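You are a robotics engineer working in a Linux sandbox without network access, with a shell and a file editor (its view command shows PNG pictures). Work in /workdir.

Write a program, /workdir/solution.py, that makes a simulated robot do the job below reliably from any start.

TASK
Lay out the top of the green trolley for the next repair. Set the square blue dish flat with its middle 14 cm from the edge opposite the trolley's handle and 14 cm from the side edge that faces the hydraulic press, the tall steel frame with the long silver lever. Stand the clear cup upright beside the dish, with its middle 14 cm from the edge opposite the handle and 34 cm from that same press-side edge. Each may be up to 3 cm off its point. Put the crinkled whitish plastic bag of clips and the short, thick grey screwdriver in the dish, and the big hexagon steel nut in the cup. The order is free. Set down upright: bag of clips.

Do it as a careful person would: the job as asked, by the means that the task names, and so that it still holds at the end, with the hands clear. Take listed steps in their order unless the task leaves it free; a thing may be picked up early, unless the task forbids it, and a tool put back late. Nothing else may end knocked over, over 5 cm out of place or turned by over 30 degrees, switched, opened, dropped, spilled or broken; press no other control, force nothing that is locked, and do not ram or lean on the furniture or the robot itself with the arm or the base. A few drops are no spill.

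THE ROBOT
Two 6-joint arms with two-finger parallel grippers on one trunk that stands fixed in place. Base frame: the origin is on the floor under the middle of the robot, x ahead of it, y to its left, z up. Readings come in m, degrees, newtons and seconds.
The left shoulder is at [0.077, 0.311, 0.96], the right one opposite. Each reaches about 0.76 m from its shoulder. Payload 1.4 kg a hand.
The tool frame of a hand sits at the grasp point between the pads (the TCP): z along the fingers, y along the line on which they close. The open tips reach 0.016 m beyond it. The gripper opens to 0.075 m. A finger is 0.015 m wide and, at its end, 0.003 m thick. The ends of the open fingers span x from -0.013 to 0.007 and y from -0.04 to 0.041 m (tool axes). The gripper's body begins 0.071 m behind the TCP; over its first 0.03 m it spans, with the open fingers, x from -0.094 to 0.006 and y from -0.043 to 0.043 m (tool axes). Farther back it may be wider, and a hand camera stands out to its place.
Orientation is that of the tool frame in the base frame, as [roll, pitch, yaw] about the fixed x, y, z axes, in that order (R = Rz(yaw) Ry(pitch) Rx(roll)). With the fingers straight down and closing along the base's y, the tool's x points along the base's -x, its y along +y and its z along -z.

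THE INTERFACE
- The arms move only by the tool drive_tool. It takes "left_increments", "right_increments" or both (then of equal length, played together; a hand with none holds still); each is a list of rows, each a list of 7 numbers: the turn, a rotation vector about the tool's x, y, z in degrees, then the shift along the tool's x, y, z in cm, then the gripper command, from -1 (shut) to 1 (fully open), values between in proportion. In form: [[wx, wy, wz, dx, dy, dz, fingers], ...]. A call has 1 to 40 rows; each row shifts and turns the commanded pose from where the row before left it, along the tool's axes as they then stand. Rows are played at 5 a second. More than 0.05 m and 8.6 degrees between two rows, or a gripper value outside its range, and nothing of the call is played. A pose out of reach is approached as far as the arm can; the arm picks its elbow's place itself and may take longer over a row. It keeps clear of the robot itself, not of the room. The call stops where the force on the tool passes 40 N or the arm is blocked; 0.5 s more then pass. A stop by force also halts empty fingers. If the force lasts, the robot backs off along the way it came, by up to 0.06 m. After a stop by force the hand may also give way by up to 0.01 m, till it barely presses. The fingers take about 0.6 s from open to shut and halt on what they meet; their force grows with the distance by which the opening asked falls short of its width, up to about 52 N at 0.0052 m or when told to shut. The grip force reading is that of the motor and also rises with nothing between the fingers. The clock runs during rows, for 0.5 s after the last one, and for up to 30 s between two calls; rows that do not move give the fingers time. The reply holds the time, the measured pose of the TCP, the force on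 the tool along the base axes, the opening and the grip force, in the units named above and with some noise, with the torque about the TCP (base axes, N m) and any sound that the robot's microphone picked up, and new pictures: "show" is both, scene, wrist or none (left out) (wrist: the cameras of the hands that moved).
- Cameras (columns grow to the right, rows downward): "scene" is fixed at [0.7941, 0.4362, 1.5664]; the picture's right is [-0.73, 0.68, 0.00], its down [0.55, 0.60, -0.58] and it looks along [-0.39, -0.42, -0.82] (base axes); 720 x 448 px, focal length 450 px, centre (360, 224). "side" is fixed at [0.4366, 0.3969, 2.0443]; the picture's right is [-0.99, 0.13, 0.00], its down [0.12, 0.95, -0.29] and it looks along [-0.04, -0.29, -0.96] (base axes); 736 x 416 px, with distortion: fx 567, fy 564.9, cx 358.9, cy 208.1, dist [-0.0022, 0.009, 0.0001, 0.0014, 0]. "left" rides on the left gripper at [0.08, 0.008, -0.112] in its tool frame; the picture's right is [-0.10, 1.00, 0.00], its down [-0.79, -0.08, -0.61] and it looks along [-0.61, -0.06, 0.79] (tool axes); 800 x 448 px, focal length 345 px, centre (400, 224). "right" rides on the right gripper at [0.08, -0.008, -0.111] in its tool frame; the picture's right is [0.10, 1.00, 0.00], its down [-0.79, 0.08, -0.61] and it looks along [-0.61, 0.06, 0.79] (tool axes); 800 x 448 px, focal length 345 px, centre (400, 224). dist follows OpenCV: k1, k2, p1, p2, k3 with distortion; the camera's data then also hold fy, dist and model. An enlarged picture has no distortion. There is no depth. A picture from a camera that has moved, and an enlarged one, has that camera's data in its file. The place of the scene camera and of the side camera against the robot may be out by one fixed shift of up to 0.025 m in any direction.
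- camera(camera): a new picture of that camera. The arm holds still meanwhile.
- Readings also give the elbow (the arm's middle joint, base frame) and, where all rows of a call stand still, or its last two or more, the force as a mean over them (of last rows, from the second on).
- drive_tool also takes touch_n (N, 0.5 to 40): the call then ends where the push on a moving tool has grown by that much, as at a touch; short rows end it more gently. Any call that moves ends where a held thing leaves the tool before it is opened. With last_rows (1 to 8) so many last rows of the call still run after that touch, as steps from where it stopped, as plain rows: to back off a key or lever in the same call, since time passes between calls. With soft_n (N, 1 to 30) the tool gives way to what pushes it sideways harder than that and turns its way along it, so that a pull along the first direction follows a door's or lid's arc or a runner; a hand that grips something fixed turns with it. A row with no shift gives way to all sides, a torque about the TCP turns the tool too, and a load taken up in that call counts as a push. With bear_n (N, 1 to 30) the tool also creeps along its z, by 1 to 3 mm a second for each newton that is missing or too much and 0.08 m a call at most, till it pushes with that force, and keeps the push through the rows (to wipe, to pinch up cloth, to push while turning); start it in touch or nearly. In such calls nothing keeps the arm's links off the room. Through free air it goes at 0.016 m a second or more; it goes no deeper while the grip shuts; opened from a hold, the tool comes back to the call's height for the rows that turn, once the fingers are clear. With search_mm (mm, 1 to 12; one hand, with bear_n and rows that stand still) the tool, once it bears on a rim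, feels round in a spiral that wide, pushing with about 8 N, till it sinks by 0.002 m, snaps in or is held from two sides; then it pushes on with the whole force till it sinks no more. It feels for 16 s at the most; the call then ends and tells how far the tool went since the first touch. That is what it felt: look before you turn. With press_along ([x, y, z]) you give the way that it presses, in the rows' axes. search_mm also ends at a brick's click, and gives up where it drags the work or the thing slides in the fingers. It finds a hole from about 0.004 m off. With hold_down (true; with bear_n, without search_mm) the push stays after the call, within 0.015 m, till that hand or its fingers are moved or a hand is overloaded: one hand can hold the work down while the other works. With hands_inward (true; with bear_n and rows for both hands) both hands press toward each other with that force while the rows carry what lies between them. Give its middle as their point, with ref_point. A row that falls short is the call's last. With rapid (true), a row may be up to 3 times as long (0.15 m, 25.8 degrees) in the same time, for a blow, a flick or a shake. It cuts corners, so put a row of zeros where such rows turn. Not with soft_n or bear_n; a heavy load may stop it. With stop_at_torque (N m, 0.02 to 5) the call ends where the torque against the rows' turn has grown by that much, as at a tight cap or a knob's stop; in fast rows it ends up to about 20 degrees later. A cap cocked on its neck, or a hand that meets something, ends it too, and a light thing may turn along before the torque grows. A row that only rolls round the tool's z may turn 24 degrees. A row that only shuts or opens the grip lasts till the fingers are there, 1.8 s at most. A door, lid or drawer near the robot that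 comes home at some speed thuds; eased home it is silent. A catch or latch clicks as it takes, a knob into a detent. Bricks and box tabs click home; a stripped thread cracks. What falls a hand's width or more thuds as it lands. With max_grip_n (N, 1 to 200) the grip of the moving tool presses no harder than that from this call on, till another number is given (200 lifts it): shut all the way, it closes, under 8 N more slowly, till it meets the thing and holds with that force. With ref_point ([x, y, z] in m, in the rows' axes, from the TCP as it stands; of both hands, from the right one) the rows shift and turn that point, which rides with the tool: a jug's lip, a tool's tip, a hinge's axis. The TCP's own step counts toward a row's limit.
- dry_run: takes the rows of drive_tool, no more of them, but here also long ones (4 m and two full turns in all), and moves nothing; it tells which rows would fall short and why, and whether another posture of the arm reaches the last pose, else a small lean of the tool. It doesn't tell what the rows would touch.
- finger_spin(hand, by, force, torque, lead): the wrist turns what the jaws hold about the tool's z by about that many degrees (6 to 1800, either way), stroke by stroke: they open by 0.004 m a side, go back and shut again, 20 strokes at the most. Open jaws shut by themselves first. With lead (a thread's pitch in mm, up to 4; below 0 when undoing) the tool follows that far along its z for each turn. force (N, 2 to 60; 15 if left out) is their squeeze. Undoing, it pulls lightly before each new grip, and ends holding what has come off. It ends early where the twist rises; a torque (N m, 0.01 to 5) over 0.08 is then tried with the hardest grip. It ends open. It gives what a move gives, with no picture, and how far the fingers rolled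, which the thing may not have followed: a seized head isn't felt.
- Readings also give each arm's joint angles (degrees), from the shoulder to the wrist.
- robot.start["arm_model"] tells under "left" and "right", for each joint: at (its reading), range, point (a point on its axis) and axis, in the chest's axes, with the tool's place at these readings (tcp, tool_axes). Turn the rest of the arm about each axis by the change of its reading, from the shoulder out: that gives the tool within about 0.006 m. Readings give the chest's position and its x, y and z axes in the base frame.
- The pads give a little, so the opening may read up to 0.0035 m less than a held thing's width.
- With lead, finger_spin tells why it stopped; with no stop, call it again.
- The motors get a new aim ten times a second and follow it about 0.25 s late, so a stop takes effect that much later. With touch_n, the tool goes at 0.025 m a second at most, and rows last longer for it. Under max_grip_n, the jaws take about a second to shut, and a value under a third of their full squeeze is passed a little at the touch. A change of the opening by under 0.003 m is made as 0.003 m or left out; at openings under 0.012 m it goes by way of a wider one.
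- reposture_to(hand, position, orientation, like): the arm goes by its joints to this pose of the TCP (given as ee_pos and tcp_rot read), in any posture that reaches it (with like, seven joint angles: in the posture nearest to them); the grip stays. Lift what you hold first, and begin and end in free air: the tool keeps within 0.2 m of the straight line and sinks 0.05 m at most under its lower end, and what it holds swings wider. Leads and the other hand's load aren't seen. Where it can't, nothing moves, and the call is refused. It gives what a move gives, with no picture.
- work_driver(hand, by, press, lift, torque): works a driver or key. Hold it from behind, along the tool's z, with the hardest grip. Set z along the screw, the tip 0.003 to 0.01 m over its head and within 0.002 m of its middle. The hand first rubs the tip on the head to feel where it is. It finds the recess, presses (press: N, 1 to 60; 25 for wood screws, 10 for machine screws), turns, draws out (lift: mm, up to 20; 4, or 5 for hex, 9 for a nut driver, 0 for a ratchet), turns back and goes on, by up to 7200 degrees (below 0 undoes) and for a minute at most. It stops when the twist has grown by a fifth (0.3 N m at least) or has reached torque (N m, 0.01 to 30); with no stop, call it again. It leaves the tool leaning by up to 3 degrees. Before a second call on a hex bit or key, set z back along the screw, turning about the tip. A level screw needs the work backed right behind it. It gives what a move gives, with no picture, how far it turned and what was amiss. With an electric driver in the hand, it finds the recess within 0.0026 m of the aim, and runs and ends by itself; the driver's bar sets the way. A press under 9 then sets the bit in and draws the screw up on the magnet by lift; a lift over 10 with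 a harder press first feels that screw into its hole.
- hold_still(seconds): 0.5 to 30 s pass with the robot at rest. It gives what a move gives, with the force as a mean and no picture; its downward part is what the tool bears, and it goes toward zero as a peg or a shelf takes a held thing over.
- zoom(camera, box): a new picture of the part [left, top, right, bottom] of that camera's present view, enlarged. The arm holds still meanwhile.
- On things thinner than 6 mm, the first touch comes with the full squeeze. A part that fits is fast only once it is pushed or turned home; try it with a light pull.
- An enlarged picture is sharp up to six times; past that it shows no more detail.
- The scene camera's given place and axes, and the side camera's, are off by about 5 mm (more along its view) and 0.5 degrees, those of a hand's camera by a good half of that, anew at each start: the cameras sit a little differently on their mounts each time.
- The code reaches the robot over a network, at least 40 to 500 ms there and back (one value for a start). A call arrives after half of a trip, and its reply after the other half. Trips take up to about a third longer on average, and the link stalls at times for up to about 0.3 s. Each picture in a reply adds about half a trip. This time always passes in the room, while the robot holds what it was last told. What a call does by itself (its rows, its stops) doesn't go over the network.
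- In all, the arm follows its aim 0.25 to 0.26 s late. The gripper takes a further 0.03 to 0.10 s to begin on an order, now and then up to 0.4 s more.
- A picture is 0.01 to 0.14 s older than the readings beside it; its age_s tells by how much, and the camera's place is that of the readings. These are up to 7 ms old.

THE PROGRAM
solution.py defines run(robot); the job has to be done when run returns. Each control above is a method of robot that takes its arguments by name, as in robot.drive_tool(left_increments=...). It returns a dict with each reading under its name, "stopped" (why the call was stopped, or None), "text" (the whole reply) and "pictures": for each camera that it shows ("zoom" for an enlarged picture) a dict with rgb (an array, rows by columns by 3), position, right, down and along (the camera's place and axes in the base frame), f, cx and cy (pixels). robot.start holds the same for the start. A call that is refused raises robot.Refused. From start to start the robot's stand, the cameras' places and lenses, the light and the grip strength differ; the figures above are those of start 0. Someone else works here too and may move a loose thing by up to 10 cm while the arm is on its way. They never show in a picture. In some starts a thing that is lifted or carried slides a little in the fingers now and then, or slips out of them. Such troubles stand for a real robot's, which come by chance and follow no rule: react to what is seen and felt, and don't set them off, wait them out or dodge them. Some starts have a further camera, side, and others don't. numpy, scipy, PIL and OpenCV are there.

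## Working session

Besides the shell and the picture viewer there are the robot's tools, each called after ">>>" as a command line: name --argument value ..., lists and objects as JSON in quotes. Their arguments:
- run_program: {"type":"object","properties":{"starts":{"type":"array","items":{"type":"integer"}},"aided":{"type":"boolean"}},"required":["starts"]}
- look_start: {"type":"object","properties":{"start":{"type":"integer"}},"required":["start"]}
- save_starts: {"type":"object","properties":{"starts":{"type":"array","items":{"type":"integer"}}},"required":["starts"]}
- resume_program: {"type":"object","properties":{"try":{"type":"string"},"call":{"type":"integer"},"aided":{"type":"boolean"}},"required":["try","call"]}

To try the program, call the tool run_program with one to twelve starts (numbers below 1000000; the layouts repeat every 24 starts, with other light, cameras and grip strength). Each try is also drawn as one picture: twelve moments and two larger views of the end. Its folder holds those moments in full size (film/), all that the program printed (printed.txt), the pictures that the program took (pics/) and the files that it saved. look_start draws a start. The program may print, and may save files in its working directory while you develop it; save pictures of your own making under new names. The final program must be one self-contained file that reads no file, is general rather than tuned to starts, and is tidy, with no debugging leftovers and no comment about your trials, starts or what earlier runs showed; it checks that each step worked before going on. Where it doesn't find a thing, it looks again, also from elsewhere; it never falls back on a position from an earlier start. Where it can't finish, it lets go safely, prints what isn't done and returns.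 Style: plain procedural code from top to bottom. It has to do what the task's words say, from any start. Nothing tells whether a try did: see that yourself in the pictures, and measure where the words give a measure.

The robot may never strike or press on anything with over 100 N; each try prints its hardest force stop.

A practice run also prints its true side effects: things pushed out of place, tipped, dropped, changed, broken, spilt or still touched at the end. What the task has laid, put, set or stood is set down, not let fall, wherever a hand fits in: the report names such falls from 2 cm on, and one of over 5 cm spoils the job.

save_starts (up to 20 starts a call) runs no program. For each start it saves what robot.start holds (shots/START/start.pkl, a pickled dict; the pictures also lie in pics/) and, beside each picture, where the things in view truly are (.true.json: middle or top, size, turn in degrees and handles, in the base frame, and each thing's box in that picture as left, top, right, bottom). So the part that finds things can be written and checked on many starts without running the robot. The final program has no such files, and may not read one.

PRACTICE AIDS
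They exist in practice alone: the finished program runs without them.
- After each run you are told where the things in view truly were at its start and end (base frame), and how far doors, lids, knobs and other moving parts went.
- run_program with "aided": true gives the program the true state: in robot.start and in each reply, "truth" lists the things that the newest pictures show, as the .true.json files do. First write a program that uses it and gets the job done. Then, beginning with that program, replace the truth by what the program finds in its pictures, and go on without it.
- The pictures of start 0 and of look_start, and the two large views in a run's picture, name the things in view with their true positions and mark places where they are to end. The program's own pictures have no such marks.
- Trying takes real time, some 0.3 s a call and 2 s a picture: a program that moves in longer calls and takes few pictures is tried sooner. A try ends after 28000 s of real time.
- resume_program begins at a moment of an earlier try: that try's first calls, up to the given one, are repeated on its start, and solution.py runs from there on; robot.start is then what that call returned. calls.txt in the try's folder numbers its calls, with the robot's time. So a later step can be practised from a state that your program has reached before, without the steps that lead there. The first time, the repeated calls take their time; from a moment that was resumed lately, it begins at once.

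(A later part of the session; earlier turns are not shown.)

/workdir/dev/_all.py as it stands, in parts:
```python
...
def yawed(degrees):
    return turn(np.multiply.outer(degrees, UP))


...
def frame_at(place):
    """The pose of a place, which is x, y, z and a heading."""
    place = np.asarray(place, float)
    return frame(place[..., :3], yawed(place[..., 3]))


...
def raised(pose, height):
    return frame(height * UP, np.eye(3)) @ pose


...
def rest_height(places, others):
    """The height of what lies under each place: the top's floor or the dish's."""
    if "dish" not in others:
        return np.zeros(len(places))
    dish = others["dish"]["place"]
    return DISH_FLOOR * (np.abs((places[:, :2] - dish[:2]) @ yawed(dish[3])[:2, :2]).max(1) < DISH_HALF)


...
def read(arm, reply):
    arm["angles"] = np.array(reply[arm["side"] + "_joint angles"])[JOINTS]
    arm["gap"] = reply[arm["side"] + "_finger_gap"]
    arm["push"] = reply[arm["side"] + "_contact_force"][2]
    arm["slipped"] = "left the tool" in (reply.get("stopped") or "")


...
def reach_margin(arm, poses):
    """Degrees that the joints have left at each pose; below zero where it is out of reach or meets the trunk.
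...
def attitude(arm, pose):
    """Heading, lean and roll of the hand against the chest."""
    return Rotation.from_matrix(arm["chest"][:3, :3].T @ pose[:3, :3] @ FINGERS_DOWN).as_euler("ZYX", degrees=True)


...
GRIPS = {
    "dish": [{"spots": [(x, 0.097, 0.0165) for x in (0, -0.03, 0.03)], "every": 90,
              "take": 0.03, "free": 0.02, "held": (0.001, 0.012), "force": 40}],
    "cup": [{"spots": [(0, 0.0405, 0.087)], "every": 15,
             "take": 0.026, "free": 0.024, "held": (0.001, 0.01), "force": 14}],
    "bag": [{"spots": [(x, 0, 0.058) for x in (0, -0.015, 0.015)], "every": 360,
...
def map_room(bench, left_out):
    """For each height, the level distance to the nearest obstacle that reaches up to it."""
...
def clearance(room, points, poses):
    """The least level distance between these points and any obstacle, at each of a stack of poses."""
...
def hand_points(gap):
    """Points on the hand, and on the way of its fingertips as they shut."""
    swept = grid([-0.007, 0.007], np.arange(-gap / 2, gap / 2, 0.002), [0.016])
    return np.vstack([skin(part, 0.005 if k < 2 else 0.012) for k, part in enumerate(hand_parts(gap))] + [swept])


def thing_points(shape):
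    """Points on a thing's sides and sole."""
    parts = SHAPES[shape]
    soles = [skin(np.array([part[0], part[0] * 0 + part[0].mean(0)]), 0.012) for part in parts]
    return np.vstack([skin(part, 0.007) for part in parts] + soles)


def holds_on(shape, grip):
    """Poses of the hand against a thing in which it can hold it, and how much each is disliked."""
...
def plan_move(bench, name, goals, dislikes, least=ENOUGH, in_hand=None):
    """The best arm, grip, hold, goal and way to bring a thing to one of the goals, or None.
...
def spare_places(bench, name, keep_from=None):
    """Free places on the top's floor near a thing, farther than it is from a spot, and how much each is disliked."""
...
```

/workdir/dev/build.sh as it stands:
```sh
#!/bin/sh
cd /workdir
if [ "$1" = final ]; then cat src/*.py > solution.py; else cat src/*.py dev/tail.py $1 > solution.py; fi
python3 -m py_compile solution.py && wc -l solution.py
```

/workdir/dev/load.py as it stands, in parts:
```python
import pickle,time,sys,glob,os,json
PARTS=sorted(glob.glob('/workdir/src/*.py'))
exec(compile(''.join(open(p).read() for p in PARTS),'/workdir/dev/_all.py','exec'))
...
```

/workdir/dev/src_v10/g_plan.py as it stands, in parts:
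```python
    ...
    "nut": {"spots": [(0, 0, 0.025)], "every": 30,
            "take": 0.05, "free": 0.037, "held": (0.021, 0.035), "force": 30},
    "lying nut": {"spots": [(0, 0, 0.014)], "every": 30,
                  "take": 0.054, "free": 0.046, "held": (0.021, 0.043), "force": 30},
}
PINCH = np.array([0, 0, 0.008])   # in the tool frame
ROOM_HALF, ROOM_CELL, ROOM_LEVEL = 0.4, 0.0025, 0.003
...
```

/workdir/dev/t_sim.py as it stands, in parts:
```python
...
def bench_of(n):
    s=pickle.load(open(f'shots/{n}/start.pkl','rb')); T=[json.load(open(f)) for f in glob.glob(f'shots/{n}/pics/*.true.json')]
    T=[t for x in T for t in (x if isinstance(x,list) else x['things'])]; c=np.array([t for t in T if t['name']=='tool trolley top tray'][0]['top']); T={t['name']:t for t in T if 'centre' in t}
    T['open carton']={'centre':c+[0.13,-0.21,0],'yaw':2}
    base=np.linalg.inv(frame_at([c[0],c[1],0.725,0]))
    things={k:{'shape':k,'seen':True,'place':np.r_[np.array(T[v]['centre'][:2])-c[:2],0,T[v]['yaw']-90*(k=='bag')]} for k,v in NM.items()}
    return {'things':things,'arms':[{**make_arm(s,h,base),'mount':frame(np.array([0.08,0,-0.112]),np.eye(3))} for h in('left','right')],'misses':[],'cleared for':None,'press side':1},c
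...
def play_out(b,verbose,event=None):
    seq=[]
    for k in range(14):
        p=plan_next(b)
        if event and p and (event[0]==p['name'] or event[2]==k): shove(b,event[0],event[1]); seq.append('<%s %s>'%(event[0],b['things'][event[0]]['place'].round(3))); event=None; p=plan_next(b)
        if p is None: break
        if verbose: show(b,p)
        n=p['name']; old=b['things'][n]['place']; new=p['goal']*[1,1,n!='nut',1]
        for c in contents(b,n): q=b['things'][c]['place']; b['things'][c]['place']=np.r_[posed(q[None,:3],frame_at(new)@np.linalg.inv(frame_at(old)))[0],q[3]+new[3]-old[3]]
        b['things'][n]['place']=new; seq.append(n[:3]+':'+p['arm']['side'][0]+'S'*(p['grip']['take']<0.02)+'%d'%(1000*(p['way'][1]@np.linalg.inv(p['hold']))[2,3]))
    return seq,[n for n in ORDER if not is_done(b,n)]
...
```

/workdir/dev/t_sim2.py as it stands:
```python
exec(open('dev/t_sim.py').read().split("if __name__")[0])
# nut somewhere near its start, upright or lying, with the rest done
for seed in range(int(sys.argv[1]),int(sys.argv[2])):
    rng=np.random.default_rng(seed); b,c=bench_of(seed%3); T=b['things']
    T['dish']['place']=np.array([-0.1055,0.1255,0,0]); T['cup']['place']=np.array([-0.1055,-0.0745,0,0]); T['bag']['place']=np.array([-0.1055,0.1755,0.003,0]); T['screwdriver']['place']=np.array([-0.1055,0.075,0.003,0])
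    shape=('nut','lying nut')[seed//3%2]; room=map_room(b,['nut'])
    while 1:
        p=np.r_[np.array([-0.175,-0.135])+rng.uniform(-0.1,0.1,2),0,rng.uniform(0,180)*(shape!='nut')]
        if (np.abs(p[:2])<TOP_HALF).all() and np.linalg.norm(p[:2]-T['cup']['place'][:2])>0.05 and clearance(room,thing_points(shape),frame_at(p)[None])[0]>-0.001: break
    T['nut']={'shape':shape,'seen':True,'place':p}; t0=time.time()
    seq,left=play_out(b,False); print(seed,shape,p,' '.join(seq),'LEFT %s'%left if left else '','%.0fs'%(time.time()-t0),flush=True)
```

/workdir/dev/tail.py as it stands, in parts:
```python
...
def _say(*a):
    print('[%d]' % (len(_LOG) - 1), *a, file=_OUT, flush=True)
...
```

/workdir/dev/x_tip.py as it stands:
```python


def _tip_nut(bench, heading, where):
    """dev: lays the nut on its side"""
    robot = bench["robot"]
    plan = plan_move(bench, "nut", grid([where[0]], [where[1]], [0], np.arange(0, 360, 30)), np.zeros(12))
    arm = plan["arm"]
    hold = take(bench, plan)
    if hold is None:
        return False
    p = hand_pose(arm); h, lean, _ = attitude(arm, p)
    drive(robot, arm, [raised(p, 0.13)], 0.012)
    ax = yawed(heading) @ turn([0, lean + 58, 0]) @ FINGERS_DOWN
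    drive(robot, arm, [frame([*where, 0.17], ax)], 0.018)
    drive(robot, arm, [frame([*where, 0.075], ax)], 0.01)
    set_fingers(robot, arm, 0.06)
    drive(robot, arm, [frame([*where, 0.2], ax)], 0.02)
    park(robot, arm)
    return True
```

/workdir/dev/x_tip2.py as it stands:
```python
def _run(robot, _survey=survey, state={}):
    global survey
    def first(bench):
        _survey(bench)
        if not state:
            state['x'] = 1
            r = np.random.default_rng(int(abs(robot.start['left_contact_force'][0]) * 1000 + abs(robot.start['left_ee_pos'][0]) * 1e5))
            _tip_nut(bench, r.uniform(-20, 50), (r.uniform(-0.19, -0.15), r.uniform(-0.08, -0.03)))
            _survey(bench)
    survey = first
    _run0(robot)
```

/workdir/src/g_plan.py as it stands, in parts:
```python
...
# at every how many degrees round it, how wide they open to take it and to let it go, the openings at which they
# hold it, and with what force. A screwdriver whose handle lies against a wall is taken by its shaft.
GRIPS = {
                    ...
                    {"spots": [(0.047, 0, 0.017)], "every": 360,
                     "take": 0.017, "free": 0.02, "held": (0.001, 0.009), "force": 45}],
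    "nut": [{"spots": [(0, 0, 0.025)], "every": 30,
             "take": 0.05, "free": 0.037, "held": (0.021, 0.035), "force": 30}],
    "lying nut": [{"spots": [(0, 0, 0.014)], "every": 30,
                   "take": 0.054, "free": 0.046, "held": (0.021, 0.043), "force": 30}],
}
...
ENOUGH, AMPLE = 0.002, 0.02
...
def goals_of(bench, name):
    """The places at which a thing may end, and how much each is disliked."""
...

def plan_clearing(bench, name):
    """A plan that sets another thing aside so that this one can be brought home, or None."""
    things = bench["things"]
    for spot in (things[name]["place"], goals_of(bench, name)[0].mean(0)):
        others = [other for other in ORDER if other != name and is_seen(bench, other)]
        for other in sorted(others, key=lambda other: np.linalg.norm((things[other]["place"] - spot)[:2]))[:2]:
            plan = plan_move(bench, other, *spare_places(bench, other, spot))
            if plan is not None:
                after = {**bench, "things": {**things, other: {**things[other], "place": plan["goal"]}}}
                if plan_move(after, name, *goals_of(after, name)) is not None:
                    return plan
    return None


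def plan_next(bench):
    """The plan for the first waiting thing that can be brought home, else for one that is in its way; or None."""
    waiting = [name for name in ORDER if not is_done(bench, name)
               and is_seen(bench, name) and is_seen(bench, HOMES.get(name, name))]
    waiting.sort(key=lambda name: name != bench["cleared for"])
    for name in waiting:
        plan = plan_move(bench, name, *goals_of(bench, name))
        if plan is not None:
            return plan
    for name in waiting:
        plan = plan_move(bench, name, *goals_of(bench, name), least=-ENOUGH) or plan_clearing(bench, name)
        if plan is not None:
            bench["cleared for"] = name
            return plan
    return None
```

View /workdir/dev/m1.png

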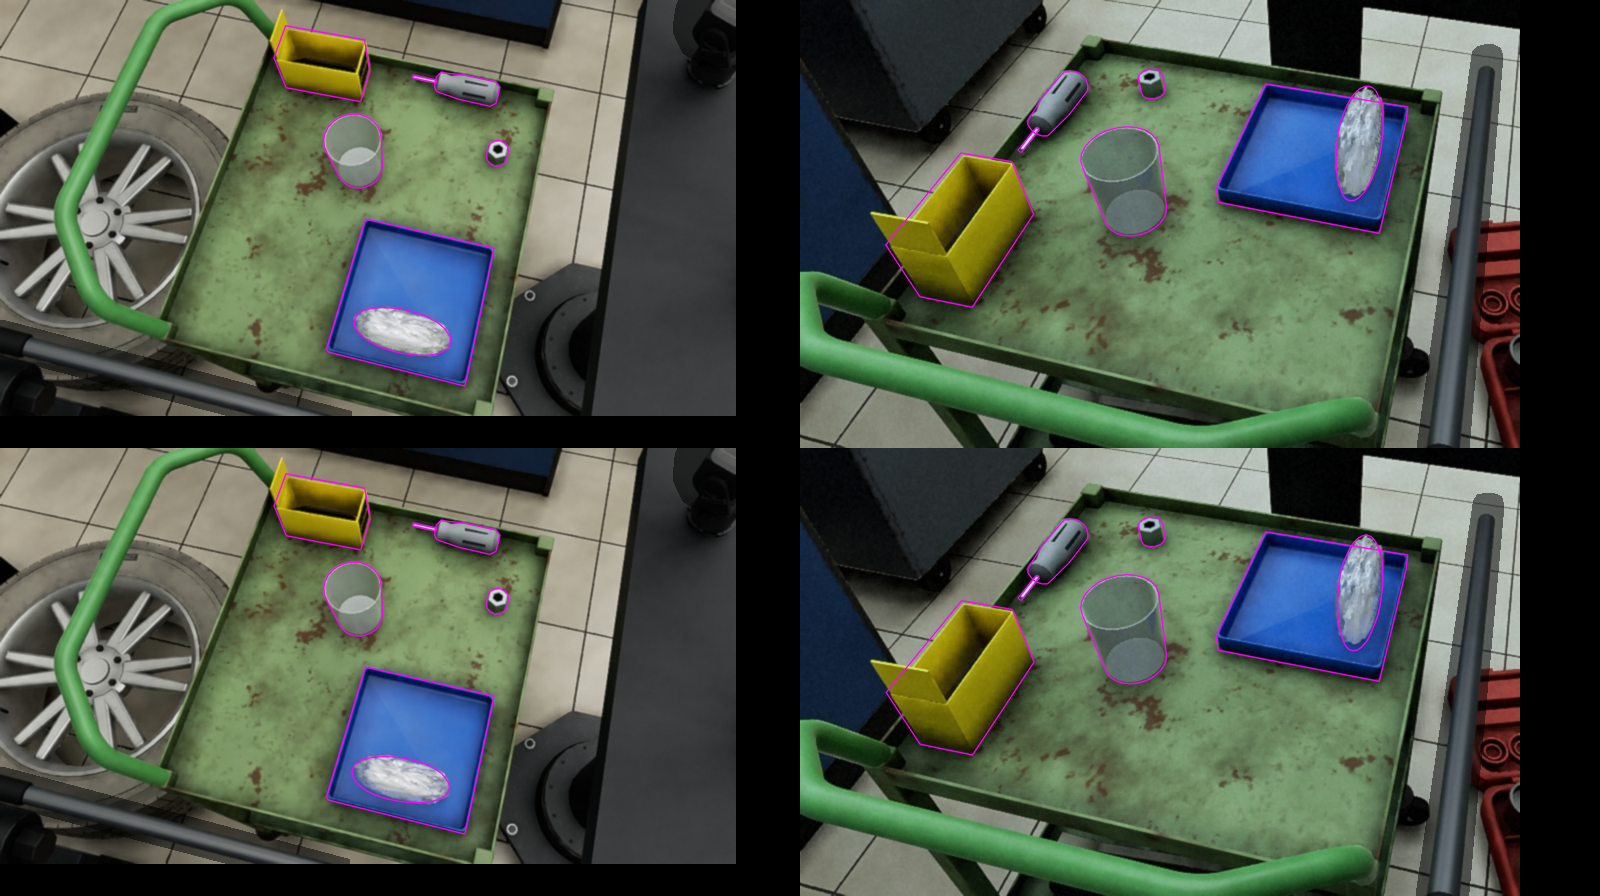

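```bash
cd /workdir && cat > dev/t_sim4.py <<'E'
exec(open('dev/t_sim.py').read().split("if __name__")[0])
# screwdriver dropped anywhere on its way and rolled up against something
for seed in range(int(sys.argv[1]),int(sys.argv[2])):
    rng=np.random.default_rng(seed); b,c=bench_of(seed%3); T=b['things']
    T['dish']['place']=np.array([-0.1055,0.1255,0,0]); T['bag']['place']=np.array([-0.1055,0.1755,0.003,0])
    room=map_room(b,['screwdriver']); pts=thing_points('screwdriver')
    while 1:
        p=np.r_[rng.uniform(-0.16,-0.04),rng.uniform(-0.24,0.0),0,rng.normal(0,15)]
        if clearance(room,pts,frame_at(p)[None])[0]>0.002 and rest_height(p[None],T)[0]==0: break
    d=np.r_[yawed(p[3])[:,1]*rng.choice([-1,1])*0.001,0]
    for _ in range(150):
        if clearance(room,pts,frame_at(p+d)[None])[0]<0: break
        p=p+d
    T['screwdriver']['place']=p; t0=time.time()
    seq,left=play_out(b,False); print(seed,p,' '.join(seq),'LEFT %s'%left if left else '','%.0fs'%(time.time()-t0),flush=True)
E
export OMP_NUM_THREADS=1; (timeout 560 python3 dev/t_sim4.py 0 45 > dev/sim_a.txt 2>&1 &) ; timeout 560 python3 dev/t_sim2.py 0 60 > dev/sim_b.txt 2>&1; sleep 20; cat dev/sim_a.txt | sed 's/  */ /g'; echo; grep -c . dev/sim_b.txt; grep "LEFT\|Error" dev/sim_b.txt
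```

```text
0 [-0.075 -0.227 0. 9.606] scr:rS45 cup:r18 nut:l120 3s
1 [-0.1 0.005 0. 4.957] cup:r17 nut:r120 LEFT ['screwdriver'] 7s
2 [-0.137 -0.232 0. 4.218] scr:rS45 cup:r18 nut:r120 4s
3 [-0.151 -0.171 0. 6.271] scr:lS45 cup:r18 nut:l120 4s
4 [-0.15 0.004 0. -0.078] scr:lS45 cup:r17 nut:r120 3s
5 [-0.127 -0.172 0. 1.646] scr:r45 cup:r18 nut:r120 3s
6 [-0.118 -0.098 0. -2.069] scr:l45 cup:r18 nut:l120 3s
7 [-0.083 -0.001 0. -4.112] scr:lS44 cup:r17 nut:r120 3s
8 [-0.103 -0.237 0. -0.795] scr:rS45 cup:r18 nut:r120 3s
9 [ -0.024 -0.103 0. -24.845] scr:l120 cup:r18 nut:l120 3s
10 [ -0.028 -0.106 0. -11.727] scr:l120 cup:r17 nut:r120 3s
11 [-0.153 -0.177 0. -7.911] scr:rS45 cup:r18 nut:r120 3s
12 [-0.116 -0.084 0. 11.124] scr:l45 cup:r18 nut:l120 4s
13 [-0.066 0.002 0. 14.371] cup:r59 nut:r120 dis:r59 scr:lS119 dis:r45 10s
14 [ -0.092 -0.226 0. -23.602] scr:r45 cup:r18 nut:r120 4s
15 [ -0.102 -0.228 0. -21.653] scr:l45 cup:r18 nut:l120 4s
16 [-0.119 -0.102 0. -5.778] scr:r45 cup:r17 nut:r120 4s
17 [-0.044 -0.1 0. -8.1 ] scr:l120 cup:r18 nut:r120 4s
18 [-0.108 -0.088 0. 10.108] scr:l45 cup:r18 nut:l120 4s
19 [-0.112 0.005 0. 6.238] cup:r17 nut:r120 LEFT ['screwdriver'] 8s
20 [-0.109 0.005 0. 1.924] scr:lS45 cup:r18 nut:r120 4s

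60
20 nut [-0.219 -0.143  0.     0.   ]  LEFT ['nut'] 5s
29 lying nut [-0.222 -0.209  0.     3.732]  LEFT ['nut'] 5s
```

```bash
cd /workdir && tail -n +22 dev/sim_a.txt | sed 's/  */ /g'; pgrep -af t_sim; cat > dev/t_dbg.py <<'E'
exec(open('dev/t_sim.py').read().split("if __name__")[0])
def table(b,name):
    sh=b['things'][name]['shape']; th=frame_at(b['things'][name]['place']); pm=map_room(b,[name])
    for arm in b['arms']:
        for g in GRIPS[sh]:
            H,_=holds_on(sh,g); r=clearance(pm,hand_points(g['take']),th@H); m=np.minimum(reach_margin(arm,th@H),reach_margin(arm,raised(th@H,0.045)))
            print(arm['side'],g['take'],[(tuple(attitude(arm,th@h)[:2].round().astype(int).tolist()),int(round(1000*x)),int(y)) for h,x,y in zip(H,r,m) if y>=0])
b,c=bench_of(20%3); T=b['things']
T['dish']['place']=np.array([-0.1055,0.1255,0,0]); T['cup']['place']=np.array([-0.1055,-0.0745,0,0]); T['bag']['place']=np.array([-0.1055,0.1755,0.003,0]); T['screwdriver']['place']=np.array([-0.1055,0.075,0.003,0])
T['nut']['place']=np.array([-0.219,-0.143,0,0]); table(b,'nut')
b,c=bench_of(1); T=b['things']
T['dish']['place']=np.array([-0.1055,0.1255,0,0]); T['bag']['place']=np.array([-0.1055,0.1755,0.003,0]); T['screwdriver']['place']=np.array([-0.1,0.005,0,4.957]); table(b,'screwdriver')
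T['cup']['place']=np.array([-0.1055,-0.0745,0,0]); T['nut']['place']=T['cup']['place'].copy(); table(b,'screwdriver')
p=plan_move(b,'dish',*spare_places(b,'dish',T['screwdriver']['place'])); print(p and p['goal'], spare_places(b,'dish',T['screwdriver']['place'])[0].shape)
E
python3 dev/t_dbg.py
```

```text
21 [ -0.091 -0.144 0. -26.795] scr:l45 cup:r18 nut:l120 4s
22 [ -0.088 -0.143 0. -24.02 ] scr:l45 cup:r17 nut:r120 4s
23 [ -0.159 -0.103 0. -31.894] scr:l45 cup:r18 nut:r120 4s
24 [ -0.059 -0.231 0. -19.185] cup:r18 nut:l120 scr:r119 4s
6357 timeout 560 python3 dev/t_sim4.py 0 45
left 0.05 [((30, -10), -6, 9), ((-150, -10), -6, 9), ((-150, -20), -6, 9), ((-150, -30), -6, 8), ((-150, -40), -6, 7), ((-120, -10), -6, 9), ((-120, -20), -6, 13), ((-120, -30), -6, 16), ((-120, -40), -6, 18), ((-90, -10), -6, 9), ((-90, -20), -6, 15), ((-90, -30), -6, 19), ((-90, -40), -6, 23), ((-60, -10), -6, 9), ((-60, -20), -6, 16), ((-60, -30), -6, 20), ((-60, -40), -6, 24), ((-30, -10), -6, 9)]
right 0.05 [((30, -10), -6, 31), ((60, -10), -6, 31), ((60, -20), -6, 30), ((60, -30), -6, 21), ((60, -40), -6, 13), ((90, -10), -6, 31), ((90, -20), -6, 33), ((90, -30), -6, 30), ((90, -40), -6, 27), ((120, -10), -6, 30), ((120, -20), -6, 23), ((120, -30), -6, 15), ((120, -40), -6, 7), ((150, -10), -6, 0), ((-60, -10), -6, 28), ((-60, -20), -6, 21), ((-60, -30), -6, 13), ((-60, -40), -6, 5), ((-30, -10), -6, 31)]
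left 0.058 [((5, -10), -4, 12), ((5, -20), -4, 17), ((5, -30), -4, 20), ((5, -40), -4, 22), ((5, -10), -4, 14), ((5, -20), -4, 17), ((5, -30), -4, 20), ((5, -40), -4, 23), ((5, -10), -4, 11), ((5, -20), -4, 15), ((5, -30), -4, 19), ((5, -40), -4, 22)]
left 0.017 [((5, -20), 1, 10), ((5, -30), 1, 15), ((5, -40), -4, 19)]
right 0.058 [((5, -10), -4, 14), ((5, -20), -4, 19), ((5, -30), -4, 22), ((5, -40), -4, 25), ((5, -10), -4, 16), ((5, -20), -4, 20), ((5, -30), -4, 23), ((5, -40), -4, 26), ((5, -10), -4, 13), ((5, -20), -4, 18), ((5, -30), -4, 21), ((5, -40), -4, 24)]
right 0.017 [((5, -20), 1, 12), ((5, -30), 1, 17), ((5, -40), -4, 21)]
left 0.058 [((5, -10), -5, 12), ((5, -20), -5, 17), ((5, -30), -5, 20), ((5, -40), -5, 22), ((5, -10), -5, 14), ((5, -20), -5, 17), ((5, -30), -5, 20), ((5, -40), -5, 23), ((5, -10), -5, 11), ((5, -20), -5, 15), ((5, -30), -5, 19), ((5, -40), -5, 22)]
left 0.017 [((5, -20), -4, 10), ((5, -30), -4, 15), ((5, -40), -4, 19)]
right 0.058 [((5, -10), -5, 14), ((5, -20), -5, 19), ((5, -30), -5, 22), ((5, -40), -5, 25), ((5, -10), -5, 16), ((5, -20), -5, 20), ((5, -30), -5, 23), ((5, -40), -5, 26), ((5, -10), -5, 13), ((5, -20), -5, 18), ((5, -30), -5, 21), ((5, -40), -5, 24)]
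right 0.017 [((5, -20), -4, 12), ((5, -30), -4, 17), ((5, -40), -4, 21)]
[0.044 0.126 0.    0.   ] (37, 4)
```

```bash
cd /workdir && pkill -f t_sim4; python3 - <<'E'
def sub(p, pairs):
    s=open(p).read()
    for a,b in pairs:
        assert s.count(a)==1,(p,a,s.count(a))
        s=s.replace(a,b)
    open(p,'w').write(s)
sub('src/g_plan.py',[
('''# hold it, and with what force. A screwdriver whose handle lies against a wall is taken by its shaft.''',
 '''# hold it, and with what force. The second ways are for a thing that lies against a wall.'''),
('''             "take": 0.05, "free": 0.037, "held": (0.021, 0.035), "force": 30}],''',
 '''             "take": 0.05, "free": 0.037, "held": (0.021, 0.035), "force": 30},
            {"spots": [(0, 0, 0.026)], "every": 10,
             "take": 0.04, "free": 0.037, "held": (0.021, 0.035), "force": 30}],'''),
('''                   "take": 0.054, "free": 0.046, "held": (0.021, 0.043), "force": 30}],''',
 '''                   "take": 0.054, "free": 0.046, "held": (0.021, 0.043), "force": 30},
                  {"spots": [(0, 0, 0.018)], "every": 10,
                   "take": 0.044, "free": 0.046, "held": (0.021, 0.043), "force": 30}],'''),
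])
import glob
p=[f for f in glob.glob('src/*.py') if 'def plan_clearing' in open(f).read()][0]
sub(p,[
('if plan_move(after, name, *goals_of(after, name)) is not None:','if plan_move(after, name, *goals_of(after, name), least=-ENOUGH) is not None:'),
('''        plan = plan_move(bench, name, *goals_of(bench, name))
        if plan is not None:
            return plan
''','''        plan = plan_move(bench, name, *goals_of(bench, name), -ENOUGH if name == bench["cleared for"] else ENOUGH)
        if plan is not None:
            return plan
'''),
])
E
sed -i "s/'S'\*(p\['grip'\]\['take'\]<0.02)/'S'*GRIPS[b['things'][n]['shape']].index(p['grip'])/" dev/t_sim.py
export OMP_NUM_THREADS=1 OPENBLAS_NUM_THREADS=1; (timeout 570 python3 dev/t_sim4.py 0 60 > dev/sim_a.txt 2>&1 &) ; timeout 570 python3 dev/t_sim2.py 0 120 > dev/sim_b.txt 2>&1; cat dev/sim_a.txt | sed 's/  */ /g' | grep -v "] scr:.S*[0-9]* cup:.[0-9]* nut:.[0-9]* [0-9]*s"; grep -c . dev/sim_a.txt dev/sim_b.txt; grep "LEFT\|Error\|S[0-9]\|cup" dev/sim_b.txt | sed 's/  */ /g'
```

```text
1 [-0.1 0.005 0. 4.957] cup:r17 nut:r120 cup:r18 scr:lS45 cup:r18 10s
13 [-0.066 0.002 0. 14.371] cup:r59 nut:r120 dis:r59 scr:lS119 dis:r45 13s
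19 [-0.112 0.005 0. 6.238] cup:r17 nut:r120 LEFT ['screwdriver'] 9s
24 [ -0.059 -0.231 0. -19.185] cup:r18 nut:l120 scr:r119 5s
28 [-0.057 0.005 0. 6.142] cup:r44 nut:r120 scr:lS119 5s
33 [ -0.108 -0.236 0. -10.215] cup:r18 nut:l120 LEFT ['screwdriver'] 9s
dev/sim_a.txt:39
dev/sim_b.txt:120
20 nut [-0.219 -0.143 0. 0. ] LEFT ['nut'] 9s
25 nut [-0.201 -0.235 0. 0. ] nut:rS120 1s
29 lying nut [-0.222 -0.209 0. 3.732] LEFT ['nut'] 7s
35 lying nut [ -0.207 -0.143 0. 168.301] nut:rS120 1s
62 nut [-0.217 -0.096 0. 0. ] nut:lS120 4s
64 lying nut [-0.211 -0.063 0. 15.221] nut:rS120 1s
98 nut [-0.217 -0.218 0. 0. ] nut:rS120 2s
102 nut [-0.216 -0.098 0. 0. ] nut:lS120 1s
```

```bash
cd /workdir && pkill -f t_sim4; python3 - <<'E'
s=open('src/g_plan.py').read()
a='''                     "take": 0.017, "free": 0.02, "held": (0.001, 0.009), "force": 45}],'''
assert a in s
s=s.replace(a,'''                     "take": 0.017, "free": 0.02, "held": (0.001, 0.009), "force": 45},
                    {"spots": [(x, 0, 0.021) for x in (-0.03, -0.055)], "every": 360,
                     "take": 0.047, "free": 0.05, "held": (0.025, 0.045), "force": 35}],''').replace('The second ways are','The further ways are')
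open('src/g_plan.py','w').write(s)
E
cat > dev/t_dbg.py <<'E'
exec(open('dev/t_sim.py').read().split("if __name__")[0])
def table(b,name):
    sh=b['things'][name]['shape']; th=frame_at(b['things'][name]['place']); pm=map_room(b,[name])
    for arm in b['arms']:
        for g in GRIPS[sh][1:]:
            H,_=holds_on(sh,g); r=clearance(pm,hand_points(g['take']),th@H); m=np.minimum(reach_margin(arm,th@H),reach_margin(arm,raised(th@H,0.045)))
            print(arm['side'],g['take'],[(tuple(attitude(arm,th@h)[:2].round().astype(int).tolist()),int(round(1000*x)),int(y)) for h,x,y in zip(H,r,m) if (y>=0 and x>-0.0055) or x>-0.002])
def mk(n):
    b,c=bench_of(n%3); T=b['things']
    T['dish']['place']=np.array([-0.1055,0.1255,0,0]); T['bag']['place']=np.array([-0.1055,0.1755,0.003,0]); return b,T
b,T=mk(20); T['cup']['place']=np.array([-0.1055,-0.0745,0,0]); T['screwdriver']['place']=np.array([-0.1055,0.075,0.003,0])
T['nut']['place']=np.array([-0.219,-0.143,0,0]); table(b,'nut')
for n,p in ((19,[-0.112,0.005,0,6.238]),(33,[-0.108,-0.236,0,-10.215])):
    b,T=mk(n); T['screwdriver']['place']=np.array(p); table(b,'screwdriver'); print(play_out(b,False))
E
python3 dev/t_dbg.py
```

```text
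left 0.04 [((0, -10), 1, -1), ((0, -20), 11, -1), ((0, -30), 11, -1), ((0, -40), 9, -1), ((10, -10), 4, -1), ((10, -20), 6, -1), ((10, -30), 6, -1), ((10, -40), 6, -1), ((20, -10), 4, -1), ((20, -20), 4, -1), ((20, -30), 4, -1), ((20, -40), 1, -1), ((30, -10), -4, 9), ((160, -20), 1, -1), ((160, -30), 1, -1), ((160, -40), 1, -1), ((170, -10), 1, -1), ((170, -20), 4, -1), ((170, -30), 4, -1), ((170, -40), 4, -1), ((180, -10), 6, -1), ((180, -20), 9, -1), ((180, -30), 6, -1), ((180, -40), 4, -1), ((-170, -10), 1, 8), ((-170, -20), 1, -1), ((-160, -10), -4, 8), ((-160, -20), 1, 5), ((-150, -40), -4, 6), ((-30, -10), -4, 8), ((-20, -10), 4, -1), ((-20, -20), 4, -1), ((-20, -30), 4, -1), ((-20, -40), 1, -1), ((-10, -20), 6, -1), ((-10, -30), 6, -1), ((-10, -40), 6, -1)]
right 0.04 [((0, -10), 1, -1), ((0, -20), 11, -1), ((0, -30), 11, -1), ((0, -40), 9, -1), ((10, -10), 4, -1), ((10, -20), 6, -1), ((10, -30), 6, -1), ((10, -40), 6, -1), ((20, -10), 4, -1), ((20, -20), 4, -1), ((20, -30), 4, -1), ((20, -40), 1, -1), ((30, -10), -4, 31), ((160, -20), 1, -1), ((160, -30), 1, -1), ((160, -40), 1, -1), ((170, -10), 1, -1), ((170, -20), 4, -1), ((170, -30), 4, -1), ((170, -40), 4, -1), ((180, -10), 6, -1), ((180, -20), 9, -1), ((180, -30), 6, -1), ((180, -40), 4, -1), ((-170, -10), 1, -1), ((-170, -20), 1, -1), ((-160, -20), 1, -1), ((-30, -10), -4, 31), ((-20, -10), 4, -1), ((-20, -20), 4, -1), ((-20, -30), 4, -1), ((-20, -40), 1, -1), ((-10, -20), 6, -1), ((-10, -30), 6, -1), ((-10, -40), 6, -1)]
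left 0.017 [((6, -20), -4, 12), ((6, -30), -4, 16), ((6, -40), -4, 19)]
left 0.047 [((6, -10), -4, 15), ((6, -20), -4, 18), ((6, -30), -4, 21), ((6, -40), -4, 23), ((6, -10), -4, 17), ((6, -20), -4, 20), ((6, -30), -4, 22), ((6, -40), -4, 24)]
right 0.017 [((6, -10), -4, 3), ((6, -20), -4, 13), ((6, -30), -4, 18), ((6, -40), -4, 22)]
right 0.047 [((6, -10), -4, 17), ((6, -20), -4, 20), ((6, -30), -4, 24), ((6, -40), -4, 26), ((6, -10), -4, 19), ((6, -20), -4, 22), ((6, -30), -4, 25), ((6, -40), -4, 28)]
(['cup:r17', 'nut:r120'], ['screwdriver'])
left 0.017 []
left 0.047 [((-10, -40), -4, 11), ((-10, -10), 1, -1), ((-10, -20), 1, -1), ((-10, -30), 1, 9), ((-10, -40), 4, 13), ((170, -10), 1, -1), ((170, -20), 1, -1), ((170, -30), 1, -1)]
right 0.017 [((-10, -20), -4, 26), ((-10, -30), -4, 28), ((-10, -40), -4, 31)]
right 0.047 [((-10, -40), -4, 26), ((-10, -10), 1, 29), ((-10, -20), 1, 31), ((-10, -30), 1, 30), ((-10, -40), 4, 22), ((170, -10), 1, -1), ((170, -20), 1, -1), ((170, -30), 1, -1)]
(['scr:lSS45', 'cup:r18', 'nut:l120'], [])
```

```bash
cd /workdir && cat > dev/x_last.py <<'E'

_run2 = _run
def _run(robot):
    odd = int(abs(robot.start['left_ee_pos'][0]) * 1e4) % 2
    for k in ('nut', 'lying nut'):
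        GRIPS[k] = GRIPS[k][-1:]
    GRIPS['screwdriver'] = [GRIPS['screwdriver'][1 + odd]]
    _say('screwdriver grip', 1 + odd)
    _run2(robot)
E
sh dev/build.sh "dev/x_tip.py dev/x_last.py"
```

```text
1481 solution.py
```

>>> run_program --starts '[30,31,32,33]' --aided true

```text
start 30: the program ran to its end; ended at 297 s after 184 calls; force stops 0; side effects: none; picture: runs/020_start30/film.png
truly, at the start (base frame, m): weight tray middle [0.6, 0.17, 0.737], turned 0.0 degrees; tool trolley top tray top [0.515, 0.035, 0.725], turned 0.0 degrees; bag of clips middle [0.449, -0.101, 0.778], turned 90.0 degrees; weight tray top [0.6, 0.17, 0.728], turned 0.0 degrees; mixing cup middle [0.55, -0.03, 0.775], turned 0.0 degrees; nut middle [0.34, -0.1, 0.738], turned 0.0 degrees; stubby screwdriver middle [0.432, -0.178, 0.743], turned 4.0 degrees; hydraulic press pump lever middle [0.656, 0.352, 0.87], turned to -0.0 degrees (shut 0.0, open 20.0)
truly, at the end (base frame, m): weight tray middle [0.411, 0.158, 0.737], turned 0.0 degrees; tool trolley top tray top [0.515, 0.035, 0.725], turned 0.0 degrees; bag of clips middle [0.415, 0.206, 0.782], turned 87.0 degrees; weight tray top [0.411, 0.158, 0.728], turned 0.0 degrees; mixing cup middle [0.412, -0.041, 0.775], turned -1.0 degrees; nut middle [0.428, -0.037, 0.742], turned 56.0 degrees; stubby screwdriver middle [0.41, 0.115, 0.747], turned 0.0 degrees; hydraulic press pump lever middle [0.656, 0.352, 0.87], turned to -0.0 degrees (shut 0.0, open 20.0)
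truly, parts that move: hydraulic press pump lever turns from 0 (shut) to 20 (open) degrees: -0 at the start, -0 to -0 on the way, -0 at the end; hydraulic press release knob turns from 0 (shut) to 90 (open) degrees: 0 at the start, 0 to 0 on the way, 0 at the end
calls 185 real 562

start 31: the program ran to its end; ended at 278 s after 173 calls; force stops 0; side effects: none; picture: runs/020_start31/film.png
truly, at the start (base frame, m): weight tray middle [0.65, 0.12, 0.737], turned 0.0 degrees; tool trolley top tray top [0.565, -0.015, 0.725], turned 0.0 degrees; bag of clips middle [0.499, -0.151, 0.778], turned 90.0 degrees; weight tray top [0.65, 0.12, 0.728], turned 0.0 degrees; mixing cup middle [0.6, -0.08, 0.775], turned 0.0 degrees; nut middle [0.39, -0.15, 0.738], turned 0.0 degrees; stubby screwdriver middle [0.482, -0.228, 0.743], turned 4.0 degrees
truly, at the end (base frame, m): weight tray middle [0.465, 0.108, 0.737], turned -1.0 degrees; tool trolley top tray top [0.565, -0.015, 0.725], turned 0.0 degrees; bag of clips middle [0.466, 0.163, 0.782], turned 89.0 degrees; weight tray top [0.465, 0.108, 0.728], turned -1.0 degrees; mixing cup middle [0.459, -0.082, 0.775], turned -2.0 degrees; nut middle [0.459, -0.073, 0.742], turned -9.0 degrees; stubby screwdriver middle [0.455, 0.06, 0.747], turned -1.0 degrees
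truly, parts that move: hydraulic press pump lever turns from 0 (shut) to 20 (open) degrees: -0 at the start, -0 to -0 on the way, -0 at the end; hydraulic press release knob turns from 0 (shut) to 90 (open) degrees: 0 at the start, 0 to 0 on the way, 0 at the end
calls 174 real 541

start 32: the program ran to its end; ended at 321 s after 173 calls; force stops 0; side effects: none; picture: runs/020_start32/film.png
truly, at the start (base frame, m): weight tray middle [0.6, 0.12, 0.737], turned 0.0 degrees; tool trolley top tray top [0.515, -0.015, 0.725], turned 0.0 degrees; bag of clips middle [0.449, -0.151, 0.778], turned 90.0 degrees; weight tray top [0.6, 0.12, 0.728], turned 0.0 degrees; mixing cup middle [0.55, -0.08, 0.775], turned 0.0 degrees; nut middle [0.34, -0.15, 0.738], turned 0.0 degrees; stubby screwdriver middle [0.432, -0.228, 0.743], turned 4.0 degrees; hydraulic press pump lever middle [0.656, 0.302, 0.87], turned to -0.0 degrees (shut 0.0, open 20.0); open carton middle [0.645, -0.225, 0.792], turned 2.0 degrees; worn brake pad middle [0.645, -0.229, 0.751], turned 2.0 degrees
truly, at the end (base frame, m): weight tray middle [0.411, 0.108, 0.737], turned 0.0 degrees; tool trolley top tray top [0.515, -0.015, 0.725], turned 0.0 degrees; bag of clips middle [0.413, 0.163, 0.782], turned 89.0 degrees; weight tray top [0.411, 0.108, 0.728], turned 0.0 degrees; mixing cup middle [0.411, -0.087, 0.775], turned 2.0 degrees; nut middle [0.415, -0.077, 0.742], turned -1.0 degrees; stubby screwdriver middle [0.409, 0.056, 0.747], turned 0.0 degrees
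truly, parts that move: hydraulic press pump lever turns from 0 (shut) to 20 (open) degrees: -0 at the start, -0 to -0 on the way, -0 at the end; hydraulic press release knob turns from 0 (shut) to 90 (open) degrees: 0 at the start, 0 to 0 on the way, 0 at the end
calls 174 real 591

start 33: the program ran to its end; ended at 287 s after 175 calls; force stops 0; side effects: none; picture: runs/020_start33/film.png
truly, at the start (base frame, m): weight tray middle [0.6, 0.17, 0.737], turned 0.0 degrees; tool trolley top tray top [0.515, 0.035, 0.725], turned 0.0 degrees; bag of clips middle [0.449, -0.101, 0.778], turned 90.0 degrees; weight tray top [0.6, 0.17, 0.728], turned 0.0 degrees; mixing cup middle [0.55, -0.03, 0.775], turned 0.0 degrees; nut middle [0.34, -0.1, 0.738], turned 0.0 degrees; stubby screwdriver middle [0.432, -0.178, 0.743], turned 4.0 degrees; hydraulic press pump lever middle [0.656, 0.352, 0.87], turned to -0.0 degrees (shut 0.0, open 20.0)
truly, at the end (base frame, m): weight tray middle [0.412, 0.159, 0.737], turned -1.0 degrees; tool trolley top tray top [0.515, 0.035, 0.725], turned 0.0 degrees; bag of clips middle [0.417, 0.21, 0.782], turned 87.0 degrees; weight tray top [0.412, 0.159, 0.728], turned -1.0 degrees; mixing cup middle [0.407, -0.039, 0.775], turned -6.0 degrees; nut middle [0.412, -0.042, 0.742], turned 33.0 degrees; stubby screwdriver middle [0.405, 0.103, 0.747], turned 0.0 degrees; hydraulic press pump lever middle [0.656, 0.352, 0.87], turned to -0.0 degrees (shut 0.0, open 20.0)
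truly, parts that move: hydraulic press pump lever turns from 0 (shut) to 20 (open) degrees: -0 at the start, -0 to -0 on the way, -0 at the end; hydraulic press release knob turns from 0 (shut) to 90 (open) degrees: 0 at the start, 0 to 0 on the way, 0 at the end
calls 176 real 546
```

```bash
cd /workdir && for s in 30 31 32 33; do echo == $s; grep -E 'screwdriver grip|!!|MOVED|fingers 0 |Error|PLAN nut|truth scr' runs/020_start$s/trace.txt | cut -c1-150 | sed 's/  */ /g'; done
```

```text
== 30
[0] screwdriver grip 2
[16] locate 3 dis[0,1]37/22/60 car[1,4]7/48/5 cup[-1,0]3/94/123 nut[0,1]0/128/127 bag[0,2]0/64/71 scr[0,0]0/68/83 MOVED ['dish']
[36] fingers 0 {'max_grip_n': 40} -> 0.003 36.4 [0.024 0.213 0.024]
[67] fingers 0 {'max_grip_n': 14} -> 0.0481 15.7 [-0.07 -0.136 0.064]
[99] fingers 0 {'max_grip_n': 35} -> 0.0411 32.2 [-0.116 -0.214 0.027]
[102] truth screwdriver [-0.106 0.076 0.058] yaw 0.0 tilt 0 foot 0.040
[115] truth screwdriver [-0.105 0.08 0.022] yaw 0.0 tilt 0 foot 0.004
[132] fingers 0 {'max_grip_n': 14} -> 0.0044 13.0 [ 0.011 -0.099 0.091]
[149] PLAN nut [-0.175 -0.134 0. 0. ] left pick [-0.174 -0.133 0.034] [-150. -10.] put [-0.106 -0.076 0.154] [-90. -10.] via [-0.14 -0.104 
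[164] fingers 0 {'max_grip_n': 30} -> 0.0322 29.7 [-0.175 -0.131 0.034]
== 31
[0] screwdriver grip 1
[21] fingers 0 {'max_grip_n': 40} -> 0.0027 51.3 [-0.013 0.137 0.025]
[54] fingers 0 {'max_grip_n': 14} -> 0.0471 11.3 [-0.086 -0.135 0.063]
[87] fingers 0 {'max_grip_n': 45} -> 0.0047 52.1 [-0.041 -0.207 0.025]
[91] truth screwdriver [-0.106 0.072 0.066] yaw 0.0 tilt 4 foot 0.043
[104] truth screwdriver [-0.11 0.075 0.022] yaw -1.0 tilt 0 foot 0.004
[122] fingers 0 {'max_grip_n': 14} -> 0.0049 17.3 [ 0.01 -0.032 0.093]
[140] PLAN nut [-0.175 -0.135 0. 0. ] right pick [-0.178 -0.138 0.033] [ 40. -30.] put [-0.109 -0.072 0.153] [ 40. -30.] via [-0.143 -0.105 
[153] fingers 0 {'max_grip_n': 30} -> 0.0315 30.6 [-0.179 -0.138 0.033]
== 32
[0] screwdriver grip 1
[21] fingers 0 {'max_grip_n': 40} -> 0.0029 33.7 [-0.014 0.138 0.022]
[54] fingers 0 {'max_grip_n': 14} -> 0.0486 13.9 [-0.071 -0.133 0.064]
[86] fingers 0 {'max_grip_n': 45} -> 0.0047 55.9 [-0.038 -0.209 0.024]
[89] truth screwdriver [-0.105 0.062 0.065] yaw 0.0 tilt 1 foot 0.046
[103] truth screwdriver [-0.106 0.071 0.022] yaw 0.0 tilt 0 foot 0.004
[121] fingers 0 {'max_grip_n': 14} -> 0.0047 18.0 [ 0.023 -0.027 0.103]
[139] PLAN nut [-0.175 -0.133 0. 0. ] right pick [-0.178 -0.135 0.033] [ 40. -30.] put [-0.107 -0.074 0.153] [ 40. -30.] via [-0.142 -0.105 
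[153] fingers 0 {'max_grip_n': 30} -> 0.0317 25.6 [-0.18 -0.139 0.031]
== 33
[0] screwdriver grip 1
[21] fingers 0 {'max_grip_n': 40} -> 0.0027 51.6 [-0.013 0.137 0.023]
[55] fingers 0 {'max_grip_n': 14} -> 0.0484 13.1 [-0.07 -0.133 0.062]
[89] fingers 0 {'max_grip_n': 45} -> 0.0048 51.4 [-0.038 -0.209 0.025]
[93] truth screwdriver [-0.111 0.063 0.059] yaw 0.0 tilt 1 foot 0.041
[108] truth screwdriver [-0.11 0.068 0.022] yaw 0.0 tilt 0 foot 0.004
[124] fingers 0 {'max_grip_n': 14} -> 0.0046 15.6 [ 0.029 -0.023 0.091]
[142] PLAN nut [-0.175 -0.134 0. 0. ] left pick [-0.175 -0.133 0.034] [-120. -10.] put [-0.109 -0.072 0.154] [-90. -10.] via [-0.142 -0.102 
[155] fingers 0 {'max_grip_n': 30} -> 0.0282 29.7 [-0.177 -0.131 0.029]
```

```bash
cd /workdir && sed -i 's/"take": 0.044, "free": 0.046/"take": 0.048, "free": 0.046/' src/g_plan.py && cat > dev/x_last.py <<'E'

GRIPS['lying nut'] = GRIPS['lying nut'][-1:]
E
sh dev/build.sh "dev/x_tip.py dev/x_tip2.py dev/x_last.py"
```

```text
1485 solution.py
```

>>> run_program --starts '[34,35]' --aided true

```text
start 34: the program ran to its end; ended at 302 s after 203 calls; force stops 0; side effects: none; picture: runs/021_start34/film.png
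truly, at the start (base frame, m): weight tray middle [0.65, 0.12, 0.737], turned 0.0 degrees; tool trolley top tray top [0.565, -0.015, 0.725], turned 0.0 degrees; bag of clips middle [0.499, -0.151, 0.778], turned 90.0 degrees; weight tray top [0.65, 0.12, 0.728], turned 0.0 degrees; mixing cup middle [0.6, -0.08, 0.775], turned 0.0 degrees; nut middle [0.39, -0.15, 0.738], turned 0.0 degrees; stubby screwdriver middle [0.482, -0.228, 0.743], turned 4.0 degrees
truly, at the end (base frame, m): weight tray middle [0.464, 0.108, 0.737], turned -1.0 degrees; tool trolley top tray top [0.565, -0.015, 0.725], turned 0.0 degrees; bag of clips middle [0.469, 0.163, 0.782], turned 87.0 degrees; weight tray top [0.464, 0.108, 0.728], turned -1.0 degrees; mixing cup middle [0.456, -0.091, 0.775], turned -3.0 degrees; nut middle [0.464, -0.106, 0.742], turned 23.0 degrees; stubby screwdriver middle [0.461, 0.065, 0.747], turned -1.0 degrees
truly, parts that move: hydraulic press pump lever turns from 0 (shut) to 20 (open) degrees: -0 at the start, -0 to -0 on the way, -0 at the end; hydraulic press release knob turns from 0 (shut) to 90 (open) degrees: 0 at the start, 0 to 0 on the way, 0 at the end
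calls 204 real 560

start 35: the program ran to its end; ended at 310 s after 192 calls; force stops 0; side effects: none; picture: runs/021_start35/film.png
truly, at the start (base frame, m): weight tray middle [0.6, 0.12, 0.737], turned 0.0 degrees; tool trolley top tray top [0.515, -0.015, 0.725], turned 0.0 degrees; bag of clips middle [0.449, -0.151, 0.778], turned 90.0 degrees; weight tray top [0.6, 0.12, 0.728], turned 0.0 degrees; mixing cup middle [0.55, -0.08, 0.775], turned 0.0 degrees; nut middle [0.34, -0.15, 0.738], turned 0.0 degrees; stubby screwdriver middle [0.432, -0.228, 0.743], turned 4.0 degrees; hydraulic press pump lever middle [0.656, 0.302, 0.87], turned to -0.0 degrees (shut 0.0, open 20.0); open carton middle [0.645, -0.225, 0.792], turned 2.0 degrees; worn brake pad middle [0.645, -0.229, 0.751], turned 2.0 degrees
truly, at the end (base frame, m): weight tray middle [0.41, 0.106, 0.737], turned 0.0 degrees; tool trolley top tray top [0.515, -0.015, 0.725], turned 0.0 degrees; bag of clips middle [0.408, 0.161, 0.782], turned 88.0 degrees; weight tray top [0.41, 0.106, 0.728], turned 0.0 degrees; mixing cup middle [0.407, -0.088, 0.775], turned 1.0 degrees; nut middle [0.423, -0.09, 0.742], turned 1.0 degrees; stubby screwdriver middle [0.407, 0.062, 0.747], turned 1.0 degrees; hydraulic press pump lever middle [0.656, 0.302, 0.87], turned to -0.0 degrees (shut 0.0, open 20.0)
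truly, parts that move: hydraulic press pump lever turns from 0 (shut) to 20 (open) degrees: -0 at the start, -0 to -0 on the way, -0 at the end; hydraulic press release knob turns from 0 (shut) to 90 (open) degrees: 0 at the start, 0 to 0 on the way, 0 at the end
calls 193 real 580
```

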